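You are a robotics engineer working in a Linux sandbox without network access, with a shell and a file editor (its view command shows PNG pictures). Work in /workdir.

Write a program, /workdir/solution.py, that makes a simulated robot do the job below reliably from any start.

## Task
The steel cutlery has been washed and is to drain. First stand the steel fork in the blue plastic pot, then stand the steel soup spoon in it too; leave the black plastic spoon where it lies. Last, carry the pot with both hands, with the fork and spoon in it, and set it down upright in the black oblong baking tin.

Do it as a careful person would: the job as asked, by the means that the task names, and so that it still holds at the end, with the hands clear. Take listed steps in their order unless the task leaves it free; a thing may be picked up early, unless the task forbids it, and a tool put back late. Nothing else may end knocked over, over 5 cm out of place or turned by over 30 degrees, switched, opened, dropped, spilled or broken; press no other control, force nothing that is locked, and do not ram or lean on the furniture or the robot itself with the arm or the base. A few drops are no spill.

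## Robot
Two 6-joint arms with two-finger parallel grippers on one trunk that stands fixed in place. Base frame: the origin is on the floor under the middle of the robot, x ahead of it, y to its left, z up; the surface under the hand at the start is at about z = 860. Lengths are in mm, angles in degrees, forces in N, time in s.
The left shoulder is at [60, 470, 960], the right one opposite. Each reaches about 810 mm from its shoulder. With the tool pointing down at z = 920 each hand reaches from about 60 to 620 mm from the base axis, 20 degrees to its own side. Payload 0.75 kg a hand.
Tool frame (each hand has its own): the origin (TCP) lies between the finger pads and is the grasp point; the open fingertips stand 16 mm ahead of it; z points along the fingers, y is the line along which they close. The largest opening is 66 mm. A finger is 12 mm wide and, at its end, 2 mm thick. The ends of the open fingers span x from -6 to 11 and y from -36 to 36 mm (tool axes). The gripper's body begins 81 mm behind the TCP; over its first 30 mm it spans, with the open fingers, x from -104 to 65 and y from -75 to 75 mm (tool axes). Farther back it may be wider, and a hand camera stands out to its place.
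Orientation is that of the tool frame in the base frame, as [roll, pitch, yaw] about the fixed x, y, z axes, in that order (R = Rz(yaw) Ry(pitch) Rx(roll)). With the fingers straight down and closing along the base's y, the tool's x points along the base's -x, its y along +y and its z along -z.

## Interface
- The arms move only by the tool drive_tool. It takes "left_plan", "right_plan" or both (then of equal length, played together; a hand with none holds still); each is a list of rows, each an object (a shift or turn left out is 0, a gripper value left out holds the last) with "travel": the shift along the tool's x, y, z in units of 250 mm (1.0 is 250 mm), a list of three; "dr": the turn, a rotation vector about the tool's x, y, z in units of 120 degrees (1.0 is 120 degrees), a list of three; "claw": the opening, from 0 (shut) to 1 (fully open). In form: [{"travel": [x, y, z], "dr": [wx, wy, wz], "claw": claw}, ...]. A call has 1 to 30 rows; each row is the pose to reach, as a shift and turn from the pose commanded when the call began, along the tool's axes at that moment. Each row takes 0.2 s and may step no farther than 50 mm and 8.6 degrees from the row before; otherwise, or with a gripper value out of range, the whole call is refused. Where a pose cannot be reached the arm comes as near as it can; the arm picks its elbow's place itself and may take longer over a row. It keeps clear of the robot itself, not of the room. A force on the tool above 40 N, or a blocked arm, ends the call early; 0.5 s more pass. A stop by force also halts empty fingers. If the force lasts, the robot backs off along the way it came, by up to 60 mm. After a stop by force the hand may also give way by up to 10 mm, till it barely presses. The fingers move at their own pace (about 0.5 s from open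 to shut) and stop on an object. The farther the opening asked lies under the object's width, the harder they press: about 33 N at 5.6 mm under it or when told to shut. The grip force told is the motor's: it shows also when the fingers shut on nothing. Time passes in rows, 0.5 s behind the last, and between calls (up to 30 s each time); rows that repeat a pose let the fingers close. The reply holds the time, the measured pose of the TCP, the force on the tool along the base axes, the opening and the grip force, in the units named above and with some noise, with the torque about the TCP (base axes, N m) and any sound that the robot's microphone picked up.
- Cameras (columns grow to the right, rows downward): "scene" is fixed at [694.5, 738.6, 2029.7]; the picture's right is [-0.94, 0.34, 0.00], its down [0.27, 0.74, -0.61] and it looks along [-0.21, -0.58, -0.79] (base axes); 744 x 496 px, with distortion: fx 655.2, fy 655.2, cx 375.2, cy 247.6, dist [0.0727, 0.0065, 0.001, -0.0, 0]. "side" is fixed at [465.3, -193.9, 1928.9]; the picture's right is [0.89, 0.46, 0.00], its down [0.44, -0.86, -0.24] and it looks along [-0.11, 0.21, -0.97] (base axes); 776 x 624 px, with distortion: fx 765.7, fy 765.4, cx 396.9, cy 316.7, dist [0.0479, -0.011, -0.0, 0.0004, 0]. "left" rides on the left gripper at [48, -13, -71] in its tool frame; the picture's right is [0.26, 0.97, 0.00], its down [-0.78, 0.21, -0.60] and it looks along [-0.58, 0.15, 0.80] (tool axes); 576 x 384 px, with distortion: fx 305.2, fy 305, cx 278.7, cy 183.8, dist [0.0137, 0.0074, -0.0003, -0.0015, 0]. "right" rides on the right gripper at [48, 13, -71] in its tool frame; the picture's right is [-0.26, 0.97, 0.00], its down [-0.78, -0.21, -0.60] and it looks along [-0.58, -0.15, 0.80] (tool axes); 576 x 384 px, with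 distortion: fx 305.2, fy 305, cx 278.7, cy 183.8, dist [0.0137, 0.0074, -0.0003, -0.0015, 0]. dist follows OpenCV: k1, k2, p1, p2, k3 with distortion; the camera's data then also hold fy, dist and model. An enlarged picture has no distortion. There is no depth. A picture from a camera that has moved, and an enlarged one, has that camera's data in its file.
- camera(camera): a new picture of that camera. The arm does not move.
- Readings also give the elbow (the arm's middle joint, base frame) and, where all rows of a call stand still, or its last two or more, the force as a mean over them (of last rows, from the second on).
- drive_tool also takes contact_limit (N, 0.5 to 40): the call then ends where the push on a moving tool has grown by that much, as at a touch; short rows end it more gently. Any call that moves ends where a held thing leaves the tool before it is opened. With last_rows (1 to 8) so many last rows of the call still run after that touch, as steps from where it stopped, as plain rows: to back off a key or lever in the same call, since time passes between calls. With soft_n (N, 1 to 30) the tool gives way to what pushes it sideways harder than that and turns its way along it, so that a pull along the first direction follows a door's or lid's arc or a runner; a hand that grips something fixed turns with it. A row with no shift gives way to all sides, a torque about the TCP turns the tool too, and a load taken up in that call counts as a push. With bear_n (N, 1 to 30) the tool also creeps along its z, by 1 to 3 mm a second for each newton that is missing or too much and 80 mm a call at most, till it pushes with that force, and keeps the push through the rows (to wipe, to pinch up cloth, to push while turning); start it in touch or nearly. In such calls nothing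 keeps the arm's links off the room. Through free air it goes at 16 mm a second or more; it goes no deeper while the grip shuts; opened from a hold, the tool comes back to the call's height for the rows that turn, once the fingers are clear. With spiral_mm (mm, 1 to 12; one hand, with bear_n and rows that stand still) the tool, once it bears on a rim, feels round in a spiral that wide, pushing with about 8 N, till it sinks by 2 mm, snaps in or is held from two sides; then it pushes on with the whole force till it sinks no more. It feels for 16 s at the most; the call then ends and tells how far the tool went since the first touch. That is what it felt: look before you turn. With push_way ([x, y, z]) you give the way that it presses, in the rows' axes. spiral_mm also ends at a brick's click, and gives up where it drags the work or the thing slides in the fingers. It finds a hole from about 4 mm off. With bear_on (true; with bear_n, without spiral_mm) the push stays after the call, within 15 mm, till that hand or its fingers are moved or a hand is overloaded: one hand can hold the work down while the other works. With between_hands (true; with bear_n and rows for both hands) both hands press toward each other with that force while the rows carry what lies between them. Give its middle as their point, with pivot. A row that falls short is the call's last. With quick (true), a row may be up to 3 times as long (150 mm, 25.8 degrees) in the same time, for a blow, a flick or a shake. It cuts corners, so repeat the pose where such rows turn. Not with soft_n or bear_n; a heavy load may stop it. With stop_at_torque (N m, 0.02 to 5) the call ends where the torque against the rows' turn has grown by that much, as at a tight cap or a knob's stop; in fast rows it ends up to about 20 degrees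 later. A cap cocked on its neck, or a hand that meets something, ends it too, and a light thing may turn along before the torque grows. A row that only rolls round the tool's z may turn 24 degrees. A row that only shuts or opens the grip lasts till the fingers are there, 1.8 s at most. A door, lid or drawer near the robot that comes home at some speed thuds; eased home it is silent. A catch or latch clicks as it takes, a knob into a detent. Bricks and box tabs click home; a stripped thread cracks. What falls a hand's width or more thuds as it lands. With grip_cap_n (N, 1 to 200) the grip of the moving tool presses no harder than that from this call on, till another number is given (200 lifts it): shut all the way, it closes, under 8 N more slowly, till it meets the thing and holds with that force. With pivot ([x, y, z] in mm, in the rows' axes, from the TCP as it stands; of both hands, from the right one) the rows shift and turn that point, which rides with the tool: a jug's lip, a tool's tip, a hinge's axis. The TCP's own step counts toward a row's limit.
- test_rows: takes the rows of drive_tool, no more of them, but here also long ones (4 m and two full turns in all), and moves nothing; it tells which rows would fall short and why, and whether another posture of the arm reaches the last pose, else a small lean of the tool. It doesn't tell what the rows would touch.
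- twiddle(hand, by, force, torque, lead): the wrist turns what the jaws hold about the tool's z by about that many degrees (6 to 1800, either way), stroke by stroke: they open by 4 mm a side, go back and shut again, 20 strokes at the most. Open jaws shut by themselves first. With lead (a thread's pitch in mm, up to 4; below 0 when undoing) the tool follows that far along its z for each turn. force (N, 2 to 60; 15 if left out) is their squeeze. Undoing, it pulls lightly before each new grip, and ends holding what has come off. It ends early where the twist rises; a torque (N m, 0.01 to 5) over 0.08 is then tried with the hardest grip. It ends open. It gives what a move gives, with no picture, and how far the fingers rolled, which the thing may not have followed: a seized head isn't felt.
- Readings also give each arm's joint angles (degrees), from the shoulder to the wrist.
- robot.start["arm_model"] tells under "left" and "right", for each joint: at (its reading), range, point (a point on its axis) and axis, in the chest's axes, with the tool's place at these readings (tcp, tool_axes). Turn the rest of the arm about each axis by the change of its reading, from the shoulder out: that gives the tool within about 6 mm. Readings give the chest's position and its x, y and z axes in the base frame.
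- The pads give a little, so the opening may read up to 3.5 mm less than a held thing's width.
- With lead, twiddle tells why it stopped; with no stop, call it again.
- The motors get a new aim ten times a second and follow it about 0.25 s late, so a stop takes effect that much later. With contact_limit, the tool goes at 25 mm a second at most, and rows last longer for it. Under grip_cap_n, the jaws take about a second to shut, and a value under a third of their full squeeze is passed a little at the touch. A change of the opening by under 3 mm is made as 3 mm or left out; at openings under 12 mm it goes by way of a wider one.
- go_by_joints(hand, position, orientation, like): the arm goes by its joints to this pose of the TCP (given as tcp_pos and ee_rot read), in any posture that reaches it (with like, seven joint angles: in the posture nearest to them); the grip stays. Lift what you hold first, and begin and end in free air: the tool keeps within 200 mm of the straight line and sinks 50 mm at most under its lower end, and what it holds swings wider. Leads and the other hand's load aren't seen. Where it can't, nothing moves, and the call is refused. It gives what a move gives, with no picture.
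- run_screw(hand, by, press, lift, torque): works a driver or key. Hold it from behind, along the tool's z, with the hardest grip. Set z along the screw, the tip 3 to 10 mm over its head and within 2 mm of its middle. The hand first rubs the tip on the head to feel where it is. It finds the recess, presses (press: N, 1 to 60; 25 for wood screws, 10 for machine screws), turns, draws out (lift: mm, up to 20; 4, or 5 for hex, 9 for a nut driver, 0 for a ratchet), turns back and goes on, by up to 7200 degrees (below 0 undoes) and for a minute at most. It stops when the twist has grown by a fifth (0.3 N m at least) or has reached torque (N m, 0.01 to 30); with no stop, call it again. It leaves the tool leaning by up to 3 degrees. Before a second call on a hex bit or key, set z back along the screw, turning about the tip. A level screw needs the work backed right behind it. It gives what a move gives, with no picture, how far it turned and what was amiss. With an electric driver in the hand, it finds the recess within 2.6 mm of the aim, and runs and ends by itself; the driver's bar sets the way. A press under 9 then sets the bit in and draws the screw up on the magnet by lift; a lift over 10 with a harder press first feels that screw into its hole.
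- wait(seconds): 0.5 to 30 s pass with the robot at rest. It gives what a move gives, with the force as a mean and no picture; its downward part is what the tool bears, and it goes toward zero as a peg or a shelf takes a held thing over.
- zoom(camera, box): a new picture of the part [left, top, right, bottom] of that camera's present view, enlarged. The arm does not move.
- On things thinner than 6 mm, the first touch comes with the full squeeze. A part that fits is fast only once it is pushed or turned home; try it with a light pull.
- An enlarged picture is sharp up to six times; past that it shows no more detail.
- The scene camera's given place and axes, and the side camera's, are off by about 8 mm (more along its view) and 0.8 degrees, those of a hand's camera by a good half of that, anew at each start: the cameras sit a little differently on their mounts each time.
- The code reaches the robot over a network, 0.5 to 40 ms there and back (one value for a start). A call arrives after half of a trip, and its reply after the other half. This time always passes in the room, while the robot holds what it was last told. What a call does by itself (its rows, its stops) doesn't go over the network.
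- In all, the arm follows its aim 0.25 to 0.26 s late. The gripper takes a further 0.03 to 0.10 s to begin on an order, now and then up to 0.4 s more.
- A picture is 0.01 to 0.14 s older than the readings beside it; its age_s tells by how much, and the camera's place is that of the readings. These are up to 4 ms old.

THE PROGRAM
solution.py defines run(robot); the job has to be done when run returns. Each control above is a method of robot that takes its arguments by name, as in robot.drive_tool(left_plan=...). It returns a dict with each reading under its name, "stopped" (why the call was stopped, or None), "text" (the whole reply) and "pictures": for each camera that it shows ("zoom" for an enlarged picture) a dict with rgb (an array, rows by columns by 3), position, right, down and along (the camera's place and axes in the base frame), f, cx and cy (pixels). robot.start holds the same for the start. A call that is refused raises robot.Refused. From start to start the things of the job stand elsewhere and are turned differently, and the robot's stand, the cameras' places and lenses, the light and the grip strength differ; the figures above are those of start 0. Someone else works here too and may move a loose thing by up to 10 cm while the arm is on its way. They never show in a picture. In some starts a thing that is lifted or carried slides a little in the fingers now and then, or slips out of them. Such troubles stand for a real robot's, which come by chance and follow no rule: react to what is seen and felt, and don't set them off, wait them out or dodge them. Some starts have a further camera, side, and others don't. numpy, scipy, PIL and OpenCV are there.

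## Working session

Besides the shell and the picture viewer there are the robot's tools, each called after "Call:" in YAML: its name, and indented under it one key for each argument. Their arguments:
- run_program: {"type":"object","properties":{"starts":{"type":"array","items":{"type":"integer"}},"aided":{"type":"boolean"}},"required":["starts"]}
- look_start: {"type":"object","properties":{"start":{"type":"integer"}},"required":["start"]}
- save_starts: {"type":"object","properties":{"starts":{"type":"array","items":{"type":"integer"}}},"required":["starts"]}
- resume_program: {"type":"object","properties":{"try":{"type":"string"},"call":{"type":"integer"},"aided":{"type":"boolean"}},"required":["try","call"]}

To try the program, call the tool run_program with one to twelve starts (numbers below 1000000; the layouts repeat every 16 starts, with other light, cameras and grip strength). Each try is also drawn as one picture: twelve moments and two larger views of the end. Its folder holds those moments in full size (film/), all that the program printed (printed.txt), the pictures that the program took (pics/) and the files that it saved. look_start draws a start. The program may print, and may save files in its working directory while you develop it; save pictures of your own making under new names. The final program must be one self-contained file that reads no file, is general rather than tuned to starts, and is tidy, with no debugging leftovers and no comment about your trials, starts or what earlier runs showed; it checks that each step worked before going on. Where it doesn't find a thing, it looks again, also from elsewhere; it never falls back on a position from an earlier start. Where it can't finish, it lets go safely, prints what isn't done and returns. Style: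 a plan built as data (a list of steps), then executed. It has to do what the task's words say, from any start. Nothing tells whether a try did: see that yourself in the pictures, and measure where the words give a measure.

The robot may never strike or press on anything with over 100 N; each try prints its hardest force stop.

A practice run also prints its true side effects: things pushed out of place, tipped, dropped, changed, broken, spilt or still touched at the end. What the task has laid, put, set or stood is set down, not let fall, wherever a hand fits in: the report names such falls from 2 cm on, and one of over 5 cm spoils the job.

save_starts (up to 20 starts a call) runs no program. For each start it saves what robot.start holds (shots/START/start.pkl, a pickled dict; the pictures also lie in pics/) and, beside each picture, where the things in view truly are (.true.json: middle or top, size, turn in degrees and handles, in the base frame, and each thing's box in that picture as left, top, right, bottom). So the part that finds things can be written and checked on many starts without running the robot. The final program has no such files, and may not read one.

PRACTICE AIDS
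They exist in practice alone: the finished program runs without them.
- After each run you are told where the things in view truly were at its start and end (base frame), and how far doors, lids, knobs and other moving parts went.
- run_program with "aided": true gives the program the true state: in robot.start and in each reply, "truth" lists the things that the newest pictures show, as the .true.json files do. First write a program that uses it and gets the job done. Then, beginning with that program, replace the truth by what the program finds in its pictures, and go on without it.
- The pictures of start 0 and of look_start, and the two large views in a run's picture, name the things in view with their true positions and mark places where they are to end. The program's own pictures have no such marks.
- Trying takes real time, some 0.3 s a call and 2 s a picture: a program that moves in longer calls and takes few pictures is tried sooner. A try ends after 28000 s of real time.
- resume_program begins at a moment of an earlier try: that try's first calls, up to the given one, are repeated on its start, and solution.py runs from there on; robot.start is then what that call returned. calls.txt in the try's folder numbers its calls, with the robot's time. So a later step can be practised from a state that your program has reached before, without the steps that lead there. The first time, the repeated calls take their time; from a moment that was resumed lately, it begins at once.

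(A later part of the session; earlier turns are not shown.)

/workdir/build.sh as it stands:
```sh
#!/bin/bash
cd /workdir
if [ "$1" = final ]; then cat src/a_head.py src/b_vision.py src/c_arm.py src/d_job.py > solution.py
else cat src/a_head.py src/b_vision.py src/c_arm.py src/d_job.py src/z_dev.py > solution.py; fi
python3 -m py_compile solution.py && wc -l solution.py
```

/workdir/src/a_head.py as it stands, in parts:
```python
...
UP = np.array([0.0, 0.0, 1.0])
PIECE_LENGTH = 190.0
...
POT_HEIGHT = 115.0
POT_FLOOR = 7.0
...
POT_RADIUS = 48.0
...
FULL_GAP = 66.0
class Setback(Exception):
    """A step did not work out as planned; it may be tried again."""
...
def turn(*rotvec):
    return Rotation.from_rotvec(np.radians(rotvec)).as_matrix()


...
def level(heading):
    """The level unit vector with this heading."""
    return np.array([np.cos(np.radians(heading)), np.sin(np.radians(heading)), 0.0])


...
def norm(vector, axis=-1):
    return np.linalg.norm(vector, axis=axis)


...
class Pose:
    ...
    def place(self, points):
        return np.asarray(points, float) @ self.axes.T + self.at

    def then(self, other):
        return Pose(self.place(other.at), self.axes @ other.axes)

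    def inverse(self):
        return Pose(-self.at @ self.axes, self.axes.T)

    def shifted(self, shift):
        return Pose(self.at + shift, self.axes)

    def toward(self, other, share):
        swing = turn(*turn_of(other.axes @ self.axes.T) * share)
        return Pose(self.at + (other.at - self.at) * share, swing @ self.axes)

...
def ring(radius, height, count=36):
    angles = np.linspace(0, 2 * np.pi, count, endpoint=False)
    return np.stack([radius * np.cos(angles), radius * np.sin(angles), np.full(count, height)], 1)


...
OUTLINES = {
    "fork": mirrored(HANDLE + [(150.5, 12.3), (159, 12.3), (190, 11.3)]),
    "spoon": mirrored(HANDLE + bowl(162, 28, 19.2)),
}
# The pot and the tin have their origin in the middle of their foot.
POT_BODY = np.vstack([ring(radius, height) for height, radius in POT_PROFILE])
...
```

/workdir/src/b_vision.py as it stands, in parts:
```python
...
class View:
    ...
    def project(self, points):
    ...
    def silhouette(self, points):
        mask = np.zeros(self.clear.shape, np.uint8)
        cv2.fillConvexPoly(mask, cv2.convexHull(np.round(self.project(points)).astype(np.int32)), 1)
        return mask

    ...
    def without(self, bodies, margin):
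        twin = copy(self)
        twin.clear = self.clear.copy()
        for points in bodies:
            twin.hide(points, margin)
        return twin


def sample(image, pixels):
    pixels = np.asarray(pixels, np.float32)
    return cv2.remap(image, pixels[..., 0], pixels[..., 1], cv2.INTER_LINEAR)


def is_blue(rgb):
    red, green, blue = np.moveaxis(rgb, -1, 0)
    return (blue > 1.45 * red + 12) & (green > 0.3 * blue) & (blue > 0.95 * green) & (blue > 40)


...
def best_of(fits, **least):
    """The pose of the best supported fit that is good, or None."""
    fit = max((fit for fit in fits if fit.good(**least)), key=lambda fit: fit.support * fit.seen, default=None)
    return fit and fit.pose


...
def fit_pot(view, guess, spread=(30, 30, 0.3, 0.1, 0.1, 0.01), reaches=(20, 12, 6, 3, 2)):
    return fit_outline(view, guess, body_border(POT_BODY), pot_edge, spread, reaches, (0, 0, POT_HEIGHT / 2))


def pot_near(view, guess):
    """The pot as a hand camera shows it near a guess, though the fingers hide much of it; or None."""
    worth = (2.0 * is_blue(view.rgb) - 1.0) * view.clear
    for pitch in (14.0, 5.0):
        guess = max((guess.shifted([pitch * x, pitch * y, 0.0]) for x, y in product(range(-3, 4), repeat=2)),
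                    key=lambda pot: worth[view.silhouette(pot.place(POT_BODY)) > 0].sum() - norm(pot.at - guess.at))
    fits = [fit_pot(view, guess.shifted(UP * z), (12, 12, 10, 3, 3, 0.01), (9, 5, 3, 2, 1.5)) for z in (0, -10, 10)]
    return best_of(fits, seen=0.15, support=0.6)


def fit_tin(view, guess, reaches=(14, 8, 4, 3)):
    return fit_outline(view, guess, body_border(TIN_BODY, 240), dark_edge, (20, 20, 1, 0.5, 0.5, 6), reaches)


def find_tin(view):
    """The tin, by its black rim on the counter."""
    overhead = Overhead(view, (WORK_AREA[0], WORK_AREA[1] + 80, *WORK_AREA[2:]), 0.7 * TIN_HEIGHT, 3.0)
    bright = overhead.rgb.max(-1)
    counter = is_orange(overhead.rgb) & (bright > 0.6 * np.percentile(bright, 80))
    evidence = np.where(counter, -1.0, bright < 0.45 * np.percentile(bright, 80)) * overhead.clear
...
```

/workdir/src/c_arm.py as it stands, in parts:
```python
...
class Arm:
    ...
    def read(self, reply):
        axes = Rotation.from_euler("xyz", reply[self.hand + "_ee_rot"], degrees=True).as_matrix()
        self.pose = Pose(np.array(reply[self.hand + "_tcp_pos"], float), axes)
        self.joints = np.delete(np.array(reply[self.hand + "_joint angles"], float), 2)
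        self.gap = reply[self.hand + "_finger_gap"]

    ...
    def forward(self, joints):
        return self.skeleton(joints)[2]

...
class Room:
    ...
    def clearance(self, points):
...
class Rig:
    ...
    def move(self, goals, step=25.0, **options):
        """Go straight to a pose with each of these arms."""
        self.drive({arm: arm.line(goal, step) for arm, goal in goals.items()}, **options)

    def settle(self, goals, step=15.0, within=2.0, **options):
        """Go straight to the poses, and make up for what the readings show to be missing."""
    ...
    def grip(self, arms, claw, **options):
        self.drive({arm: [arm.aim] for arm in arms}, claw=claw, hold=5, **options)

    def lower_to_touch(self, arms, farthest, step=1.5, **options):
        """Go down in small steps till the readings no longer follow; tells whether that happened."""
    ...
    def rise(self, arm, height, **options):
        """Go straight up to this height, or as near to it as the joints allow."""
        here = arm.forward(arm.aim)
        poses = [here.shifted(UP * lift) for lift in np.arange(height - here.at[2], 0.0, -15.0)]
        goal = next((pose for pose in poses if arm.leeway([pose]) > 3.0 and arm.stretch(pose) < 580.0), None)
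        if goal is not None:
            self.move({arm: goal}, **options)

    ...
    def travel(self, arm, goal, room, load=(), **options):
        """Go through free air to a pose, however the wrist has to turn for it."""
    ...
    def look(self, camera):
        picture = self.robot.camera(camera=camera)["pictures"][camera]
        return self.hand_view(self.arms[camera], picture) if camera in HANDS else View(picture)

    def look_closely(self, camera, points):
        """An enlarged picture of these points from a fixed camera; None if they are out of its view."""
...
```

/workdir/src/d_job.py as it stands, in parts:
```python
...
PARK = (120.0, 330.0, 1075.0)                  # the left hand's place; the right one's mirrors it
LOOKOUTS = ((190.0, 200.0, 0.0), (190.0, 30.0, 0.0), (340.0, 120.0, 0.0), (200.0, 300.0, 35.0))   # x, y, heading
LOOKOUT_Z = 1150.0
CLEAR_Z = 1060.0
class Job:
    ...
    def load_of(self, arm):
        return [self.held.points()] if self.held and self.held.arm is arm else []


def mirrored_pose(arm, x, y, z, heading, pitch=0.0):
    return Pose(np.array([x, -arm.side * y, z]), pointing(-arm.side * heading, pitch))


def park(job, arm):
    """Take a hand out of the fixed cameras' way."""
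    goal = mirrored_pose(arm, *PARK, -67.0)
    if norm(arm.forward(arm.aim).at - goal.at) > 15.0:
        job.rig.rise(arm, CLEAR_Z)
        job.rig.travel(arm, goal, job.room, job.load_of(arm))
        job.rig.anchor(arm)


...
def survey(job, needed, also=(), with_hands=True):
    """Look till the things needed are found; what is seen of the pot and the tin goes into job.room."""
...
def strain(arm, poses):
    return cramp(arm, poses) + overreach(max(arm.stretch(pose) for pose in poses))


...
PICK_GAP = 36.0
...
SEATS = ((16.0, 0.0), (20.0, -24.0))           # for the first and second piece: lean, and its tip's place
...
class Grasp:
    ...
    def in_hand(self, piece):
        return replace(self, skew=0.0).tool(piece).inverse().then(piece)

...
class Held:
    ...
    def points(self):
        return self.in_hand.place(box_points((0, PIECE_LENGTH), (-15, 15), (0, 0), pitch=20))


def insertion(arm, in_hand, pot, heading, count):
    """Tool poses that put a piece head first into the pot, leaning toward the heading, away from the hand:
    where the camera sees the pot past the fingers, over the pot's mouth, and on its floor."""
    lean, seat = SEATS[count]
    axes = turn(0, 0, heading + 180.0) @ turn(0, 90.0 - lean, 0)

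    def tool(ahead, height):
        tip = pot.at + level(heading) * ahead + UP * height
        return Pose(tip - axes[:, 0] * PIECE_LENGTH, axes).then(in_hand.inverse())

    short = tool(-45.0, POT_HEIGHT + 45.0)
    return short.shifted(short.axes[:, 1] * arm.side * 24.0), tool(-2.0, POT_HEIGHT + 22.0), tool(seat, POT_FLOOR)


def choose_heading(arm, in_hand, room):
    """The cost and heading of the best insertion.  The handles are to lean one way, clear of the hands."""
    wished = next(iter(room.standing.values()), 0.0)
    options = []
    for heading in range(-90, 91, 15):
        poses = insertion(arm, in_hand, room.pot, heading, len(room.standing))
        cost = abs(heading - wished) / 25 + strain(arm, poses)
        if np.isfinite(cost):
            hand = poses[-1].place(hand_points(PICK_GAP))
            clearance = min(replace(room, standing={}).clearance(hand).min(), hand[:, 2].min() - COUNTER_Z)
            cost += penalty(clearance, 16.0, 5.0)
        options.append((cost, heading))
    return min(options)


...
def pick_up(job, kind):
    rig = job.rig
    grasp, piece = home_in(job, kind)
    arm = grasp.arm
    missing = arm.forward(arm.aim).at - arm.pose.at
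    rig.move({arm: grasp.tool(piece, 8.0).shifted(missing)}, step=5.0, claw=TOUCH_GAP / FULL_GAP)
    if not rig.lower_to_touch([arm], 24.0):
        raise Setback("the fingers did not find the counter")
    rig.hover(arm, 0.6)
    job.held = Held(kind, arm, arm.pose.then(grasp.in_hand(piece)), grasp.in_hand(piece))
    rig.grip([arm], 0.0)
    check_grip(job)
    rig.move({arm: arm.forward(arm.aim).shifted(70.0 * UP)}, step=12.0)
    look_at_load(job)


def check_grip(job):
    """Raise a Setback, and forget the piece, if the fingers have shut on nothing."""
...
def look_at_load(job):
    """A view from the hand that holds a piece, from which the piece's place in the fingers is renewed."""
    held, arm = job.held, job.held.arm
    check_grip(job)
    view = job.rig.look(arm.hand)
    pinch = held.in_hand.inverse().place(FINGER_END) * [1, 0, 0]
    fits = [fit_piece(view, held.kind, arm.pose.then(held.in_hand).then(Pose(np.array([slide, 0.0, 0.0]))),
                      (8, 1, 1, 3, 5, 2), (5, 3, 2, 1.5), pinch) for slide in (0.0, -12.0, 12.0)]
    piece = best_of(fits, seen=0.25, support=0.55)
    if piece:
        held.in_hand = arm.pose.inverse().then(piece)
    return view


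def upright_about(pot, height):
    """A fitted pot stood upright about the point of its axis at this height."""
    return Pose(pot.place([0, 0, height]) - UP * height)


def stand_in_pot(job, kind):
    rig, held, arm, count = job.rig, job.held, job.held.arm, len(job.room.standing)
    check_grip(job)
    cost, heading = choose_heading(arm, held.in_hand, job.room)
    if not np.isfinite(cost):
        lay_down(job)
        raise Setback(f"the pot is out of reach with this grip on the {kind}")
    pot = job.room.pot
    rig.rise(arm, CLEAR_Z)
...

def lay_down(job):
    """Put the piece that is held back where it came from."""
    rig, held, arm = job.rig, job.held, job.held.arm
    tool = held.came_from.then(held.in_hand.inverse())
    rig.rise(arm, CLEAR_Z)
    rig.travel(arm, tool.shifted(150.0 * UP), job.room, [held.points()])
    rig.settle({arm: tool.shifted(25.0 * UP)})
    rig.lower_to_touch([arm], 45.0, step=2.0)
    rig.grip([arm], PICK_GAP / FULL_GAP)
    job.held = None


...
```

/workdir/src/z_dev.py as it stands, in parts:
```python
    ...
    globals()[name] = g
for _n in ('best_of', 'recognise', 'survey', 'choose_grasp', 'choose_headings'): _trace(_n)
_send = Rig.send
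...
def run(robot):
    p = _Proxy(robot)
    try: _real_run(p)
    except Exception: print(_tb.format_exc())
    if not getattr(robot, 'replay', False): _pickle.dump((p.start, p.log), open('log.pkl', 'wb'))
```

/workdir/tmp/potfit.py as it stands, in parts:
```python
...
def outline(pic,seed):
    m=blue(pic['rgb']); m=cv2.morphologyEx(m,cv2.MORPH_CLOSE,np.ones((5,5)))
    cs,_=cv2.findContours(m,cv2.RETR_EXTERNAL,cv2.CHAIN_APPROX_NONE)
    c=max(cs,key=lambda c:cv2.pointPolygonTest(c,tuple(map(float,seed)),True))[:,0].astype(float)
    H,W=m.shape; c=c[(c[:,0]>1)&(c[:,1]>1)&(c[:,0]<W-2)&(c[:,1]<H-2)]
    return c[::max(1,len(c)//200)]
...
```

View /workdir/tmp/a.png

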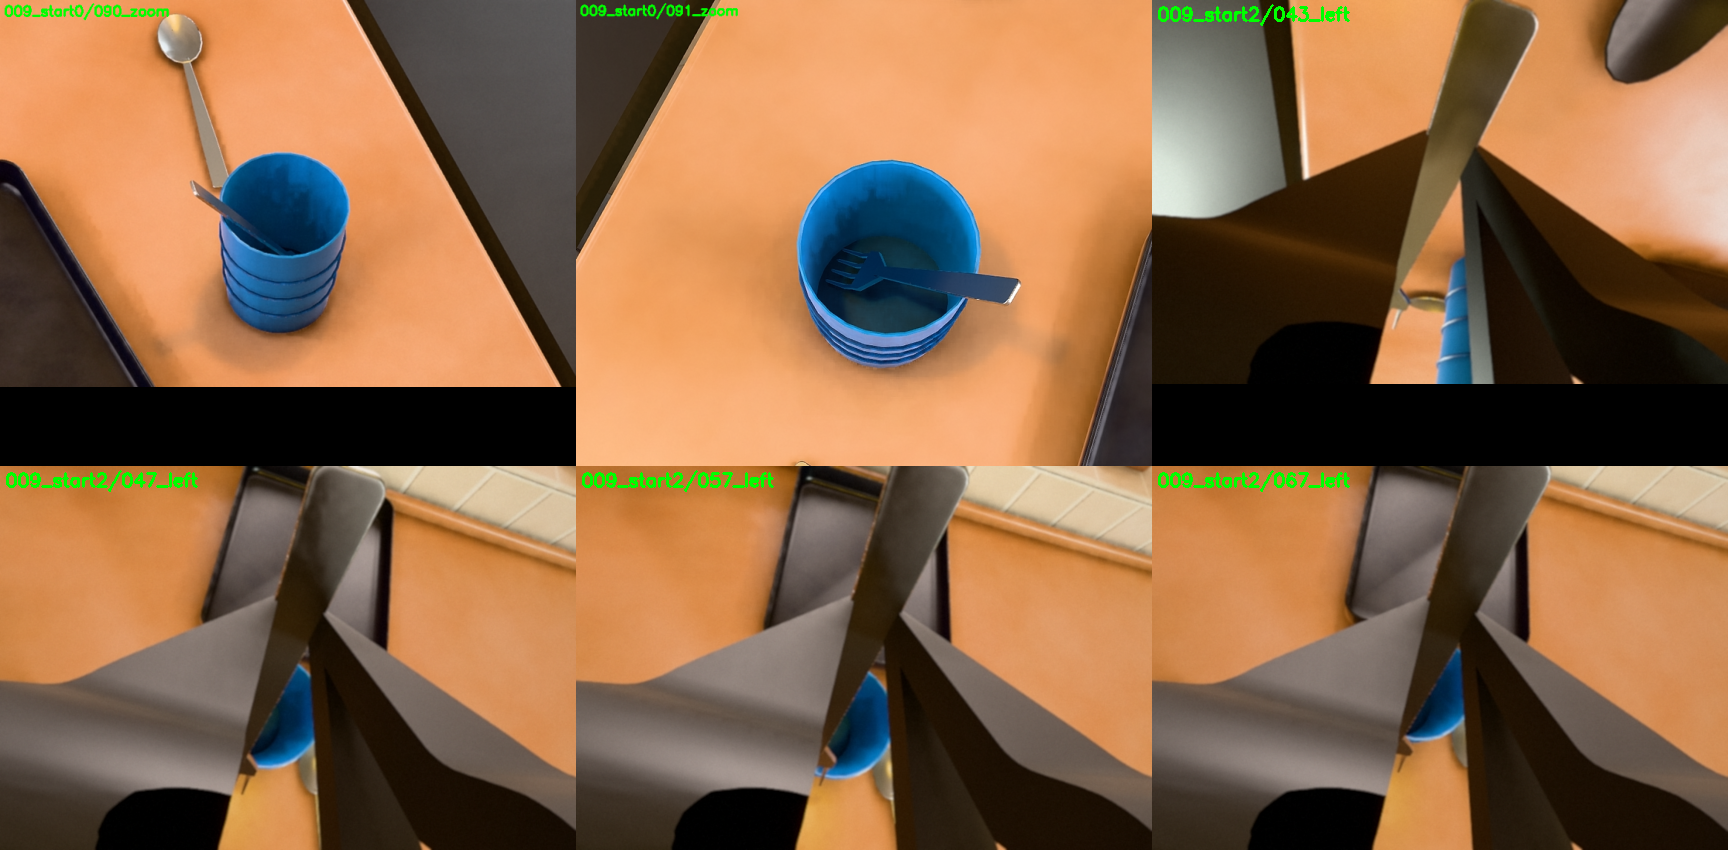

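```bash
cd /workdir && python3 - <<'E'
p='src/b_vision.py'; s=open(p).read()
s=s.replace('''    return best_of(fits, seen=0.15, support=0.6)

''','''    return best_of(fits, seen=0.15, support=0.6)


def pot_mismatch(view, pot):
    """The share of the pixels in and just around a pot's expected outline that gainsay it."""
    inner, outer, near = (view.silhouette(pot.place(POT_BODY * [scale, scale, 1.0])) * view.clear > 0
                          for scale in (0.72, 1.28, 2.0))
    blue = is_blue(view.rgb)
    wrong = (inner & ~blue & (view.rgb.max(-1) > 45)).sum() + (near & ~outer & blue).sum()
    return wrong / (inner.sum() + 400.0)

''')
open(p,'w').write(s)

p='src/d_job.py'; s=open(p).read()
s=s.replace('''    """Take a hand out of the fixed cameras' way."""
    goal = mirrored_pose(arm, *PARK, -67.0)
''','''    """Take a hand out of the fixed cameras' way; with a load, it stays over the counter."""
    goal = mirrored_pose(arm, *(WAIT if job.load_of(arm) else PARK), -67.0)
''')
s=s.replace('''LOOKOUTS =''','''WAIT = (300.0, 380.0, 1075.0)
LOOKOUTS =''',1)
a=s.index('def insertion('); b=s.index('def choose_heading(')
s=s[:a]+'''def insertion(in_hand, pot, heading, count):
    """Tool poses that put a piece head first into the pot, leaning toward the heading, away from the hand:
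    with its tip over the pot's mouth, within it, and on its floor."""
    lean, seat = SEATS[count]
    axes = turn(0, 0, heading + 180.0) @ turn(0, 90.0 - lean, 0)
    tips = ((-2.0, POT_HEIGHT + 22.0), (0.25 * seat - 2.0, POT_HEIGHT - 25.0), (seat, POT_FLOOR))
    return [Pose(pot.at + level(heading) * ahead + UP * height - axes[:, 0] * PIECE_LENGTH, axes).then(in_hand.inverse())
            for ahead, height in tips]


'''+s[b:]
s=s.replace("poses = insertion(arm, in_hand, room.pot, heading, len(room.standing))","poses = insertion(in_hand, room.pot, heading, len(room.standing))")
s=s.replace('''        held.in_hand = arm.pose.inverse().then(piece)
    return view
''','''        held.in_hand = arm.pose.inverse().then(piece)
    return view.without([arm.pose.then(held.in_hand).place(part) for part in PIECE_PARTS[held.kind]], 4)
''')
a=s.index('def stand_in_pot('); b=s.index('def lay_down(')
s=s[:a]+'''def pot_lookout(job, view, mouth, heading):
    """A pose near the one over the pot's mouth from which the camera sees the pot past the fingers."""
    arm, load = job.held.arm, job.held.points()
    marks = job.room.pot.place(np.vstack([ring(POT_RADIUS + 14.0, POT_HEIGHT), POT_BODY[::4]]))
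    options = []
    for dip, back, aside, up in product((0, 15, 30, 45), (0, 35, 70), range(-120, 121, 20), (25, 60)):
        shift = level(heading + 90.0) * aside - level(heading) * back + UP * up
        pose = Pose(mouth.at + shift, mouth.axes @ turn(0, -dip, 0))
        seen = sample(view.clear, view.project(arm.pose.then(pose.inverse()).place(marks))[None]).mean()
        if seen > 0.2 and job.room.clearance(pose.place(load)).min() > 20.0:
            way = [pose.toward(mouth, share) for share in (0.0, 0.5, 1.0)]
            options.append((norm(shift) / 500 + dip / 250 - seen + strain(arm, way) / 20, pose))
    cost, pose = min(options, key=lambda option: option[0], default=(np.inf, None))
    return pose if np.isfinite(cost) else mouth.shifted(40.0 * UP - 30.0 * level(heading))


def check_pot_is_at(job, view, pot):
    """Raise a Setback, with the hand drawn up and the pot found anew, unless the view shows the pot there."""
    if pot is None or pot_mismatch(view, pot) > 0.3:
        job.rig.rise(job.held.arm, 1170.0, step=12.0)
        survey(job, ("pot",))
        raise Setback("the pot is not under the hand")


def stand_in_pot(job, kind):
    rig, held, arm, count = job.rig, job.held, job.held.arm, len(job.room.standing)
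    rig.rise(arm, CLEAR_Z)
    view = look_at_load(job)
    cost, heading = choose_heading(arm, held.in_hand, job.room)
    if not np.isfinite(cost):
        lay_down(job)
        raise Setback(f"the pot is out of reach with this grip on the {kind}")
    mouth = insertion(held.in_hand, job.room.pot, heading, count)[0]
    rig.travel(arm, pot_lookout(job, view, mouth, heading), job.room, [held.points()])
    view = look_at_load(job)
    pot = pot_near(view, job.room.pot)
    check_pot_is_at(job, view, pot)
    pot = upright_about(pot, POT_HEIGHT)
    for stage in (0, 1):
        rig.settle({arm: insertion(held.in_hand, pot, heading, count)[stage]}, step=20.0 - 10.0 * stage, within=4.0)
        view = look_at_load(job)
        fit = fit_pot(view, pot, (5, 5, 3, 0.5, 0.5, 0.01), (9, 5, 3, 2))
        pot = upright_about(best_of([fit], seen=0.08, support=0.7) or pot, POT_HEIGHT)
        check_pot_is_at(job, view, pot)
    missing = arm.forward(arm.aim).at - arm.pose.at
    rig.move({arm: insertion(held.in_hand, pot, heading, count)[2].shifted(missing + 18.0 * UP)}, step=10.0)
    check_grip(job)
    rig.lower_to_touch([arm], 40.0, step=2.0)
    check_pot_is_at(job, look_at_load(job), pot)
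    rig.grip([arm], PICK_GAP / FULL_GAP)
    job.held = None
    job.room.standing[kind] = heading
    rig.move({arm: arm.forward(arm.aim).shifted(45.0 * UP - 40.0 * level(heading))}, step=12.0, claw=1.0)
    rig.look(arm.hand)
    rig.move({arm: arm.forward(arm.aim).shifted(70.0 * UP)})
    rig.look(arm.hand)
    if kind in survey(job, ("pot",), also=(kind,)):
        del job.room.standing[kind]
        raise Setback(f"the {kind} lies beside the pot")
    for camera in rig.wide:
        rig.look_closely(camera, job.room.pot.place(POT_BODY * [2.2, 2.2, 1.9]))


'''+s[b:]
s=s.replace('''    rig.move({arm: arm.forward(arm.aim).shifted(70.0 * UP)}, step=12.0)
    look_at_load(job)
''','''    rig.move({arm: arm.forward(arm.aim).shifted(70.0 * UP)}, step=12.0)
    check_grip(job)
''')
open(p,'w').write(s)
p='src/a_head.py'; s=open(p).read()
s=s.replace('''# The pot and the tin have''','''PIECE_PARTS = {kind: (outline[outline[:, 0] < 135], outline[outline[:, 0] > 133]) for kind, outline in OUTLINES.items()}
# The pot and the tin have''')
open(p,'w').write(s)
p='src/z_dev.py'; s=open(p).read()
s=s.replace("'choose_headings'): _trace","'choose_headings', 'pot_mismatch', 'pot_lookout'): _trace")
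s=s.replace("""    if not getattr(robot, 'replay', False): _pickle.dump((p.start, p.log), open('log.pkl', 'wb'))""","""    if not getattr(robot, 'replay', False):
        import io
        def slim(r):
            if not isinstance(r, dict) or not r.get('pictures'): return r
            return {**r, 'pictures': {c: {**q, 'rgb': cv2.imencode('.png', np.asarray(q['rgb']))[1] if False else None} for c, q in r['pictures'].items()}}
        _pickle.dump((slim(p.start), [(n, k, slim(r)) for n, k, r in p.log]), open('log.pkl', 'wb'))""")
open(p,'w').write(s)
E
ls runs/007_start0 runs/009_start2; cat runs/009_start2/printed.txt | tail -3; cat runs/009_start0/pics/049_left.json; head -20 runs/009_start0/calls.txt; ./build.sh
```

```text
runs/007_start0:
calls.txt
film
film.png
pics
printed.txt
solution.py

runs/009_start2:
calls.txt
film
film.png
pics
printed.txt
solution.py
trace.txt
[77] Could not stand the fork in the pot: the pot is not under the hand.
[85] Could not stand the fork in the pot: the pot is not under the hand.
[105] Not done: stand the fork in the pot; pick up the spoon; stand the spoon in the pot; take the pot in both hands; set the pot down in the tin.
{"position": [315.8, 86.1, 1248.8], "right": [0.1074, -0.9712, 0.213], "down": [-0.8944, -0.188, -0.4058], "along": [0.4341, -0.1469, -0.8888], "f": 305.2, "cx": 278.7, "cy": 183.8, "fy": 305.0, "dist": [0.0137, 0.0074, -0.0003, -0.0015, 0], "model": "radial", "age_s": 0.024}1 6.8 s drive_tool
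2 7.5 s go_by_joints
3 14.1 s drive_tool
4 17.2 s drive_tool
5 17.9 s go_by_joints
6 18.0 s camera
7 18.0 s camera
8 18.6 s zoom
9 22.8 s drive_tool
10 22.8 s camera
11 23.7 s camera
12 23.7 s camera
13 26.2 s drive_tool
14 27.4 s drive_tool
15 28.5 s drive_tool
16 28.5 s camera
17 29.1 s camera
18 29.1 s camera
19 31.1 s drive_tool
20 31.1 s camera
1471 solution.py
```

Call:
run_program:
  starts: [0,2]
  aided: true

```text
start 0: the program ran to its end; ended at 337 s after 258 calls; force stops 0; side effects: none; picture: runs/010_start0/film.png
truly, at the start (base frame, mm): fork middle [294.0, 180.0, 863.0], turned -90.0 degrees; cutlery pot middle [372.0, 57.0, 918.0], turned -92.0 degrees; soup spoon middle [368.0, -143.0, 863.0], turned -97.0 degrees; pie tin middle [631.0, 47.0, 877.0], turned 99.0 degrees; salad spoon middle [324.0, 350.0, 863.0], turned -90.0 degrees
truly, at the end (base frame, mm): fork middle [619.0, 0.0, 946.0], turned 173.0 degrees; cutlery pot middle [598.0, -8.0, 922.0], turned -88.0 degrees; soup spoon middle [608.0, 9.0, 945.0], turned -131.0 degrees; pie tin middle [631.0, 47.0, 877.0], turned 99.0 degrees; salad spoon middle [324.0, 350.0, 863.0], turned -90.0 degrees
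truly, parts that move: cutlery drawer slides from 0 (shut) to 351 (open) mm: 0 at the start, 0 to 0 on the way, 0 at the end
[104] Could not pick up the spoon: the spoon is not in the hand.
[258] The pot stands in the tin with the fork and the spoon in it.

start 2: the program ran to its end; ended at 273 s after 207 calls; force stops 0; side effects: none; picture: runs/010_start2/film.png
truly, at the start (base frame, mm): fork middle [279.0, 187.0, 863.0], turned -89.0 degrees; cutlery pot middle [376.0, 50.0, 918.0], turned -90.0 degrees; soup spoon middle [276.0, -53.0, 862.0], turned 15.0 degrees; pie tin middle [610.0, 13.0, 877.0], turned 0.0 degrees; salad spoon middle [346.0, 350.0, 863.0], turned -90.0 degrees
truly, at the end (base frame, mm): fork middle [598.0, 9.0, 946.0], turned 152.0 degrees; cutlery pot middle [576.0, 10.0, 922.0], turned -97.0 degrees; soup spoon middle [592.0, 22.0, 945.0], turned -157.0 degrees; pie tin middle [610.0, 13.0, 877.0], turned 0.0 degrees; salad spoon middle [346.0, 350.0, 863.0], turned -90.0 degrees
truly, parts that move: cutlery drawer slides from 0 (shut) to 351 (open) mm: 0 at the start, 0 to 0 on the way, 0 at the end; utensil drawer slides from 0 (shut) to 351 (open) mm: 0 at the start, 0 to 0 on the way, 0 at the end
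[42] Could not stand the fork in the pot: the pot is not under the hand.
[207] The pot stands in the tin with the fork and the spoon in it.
```

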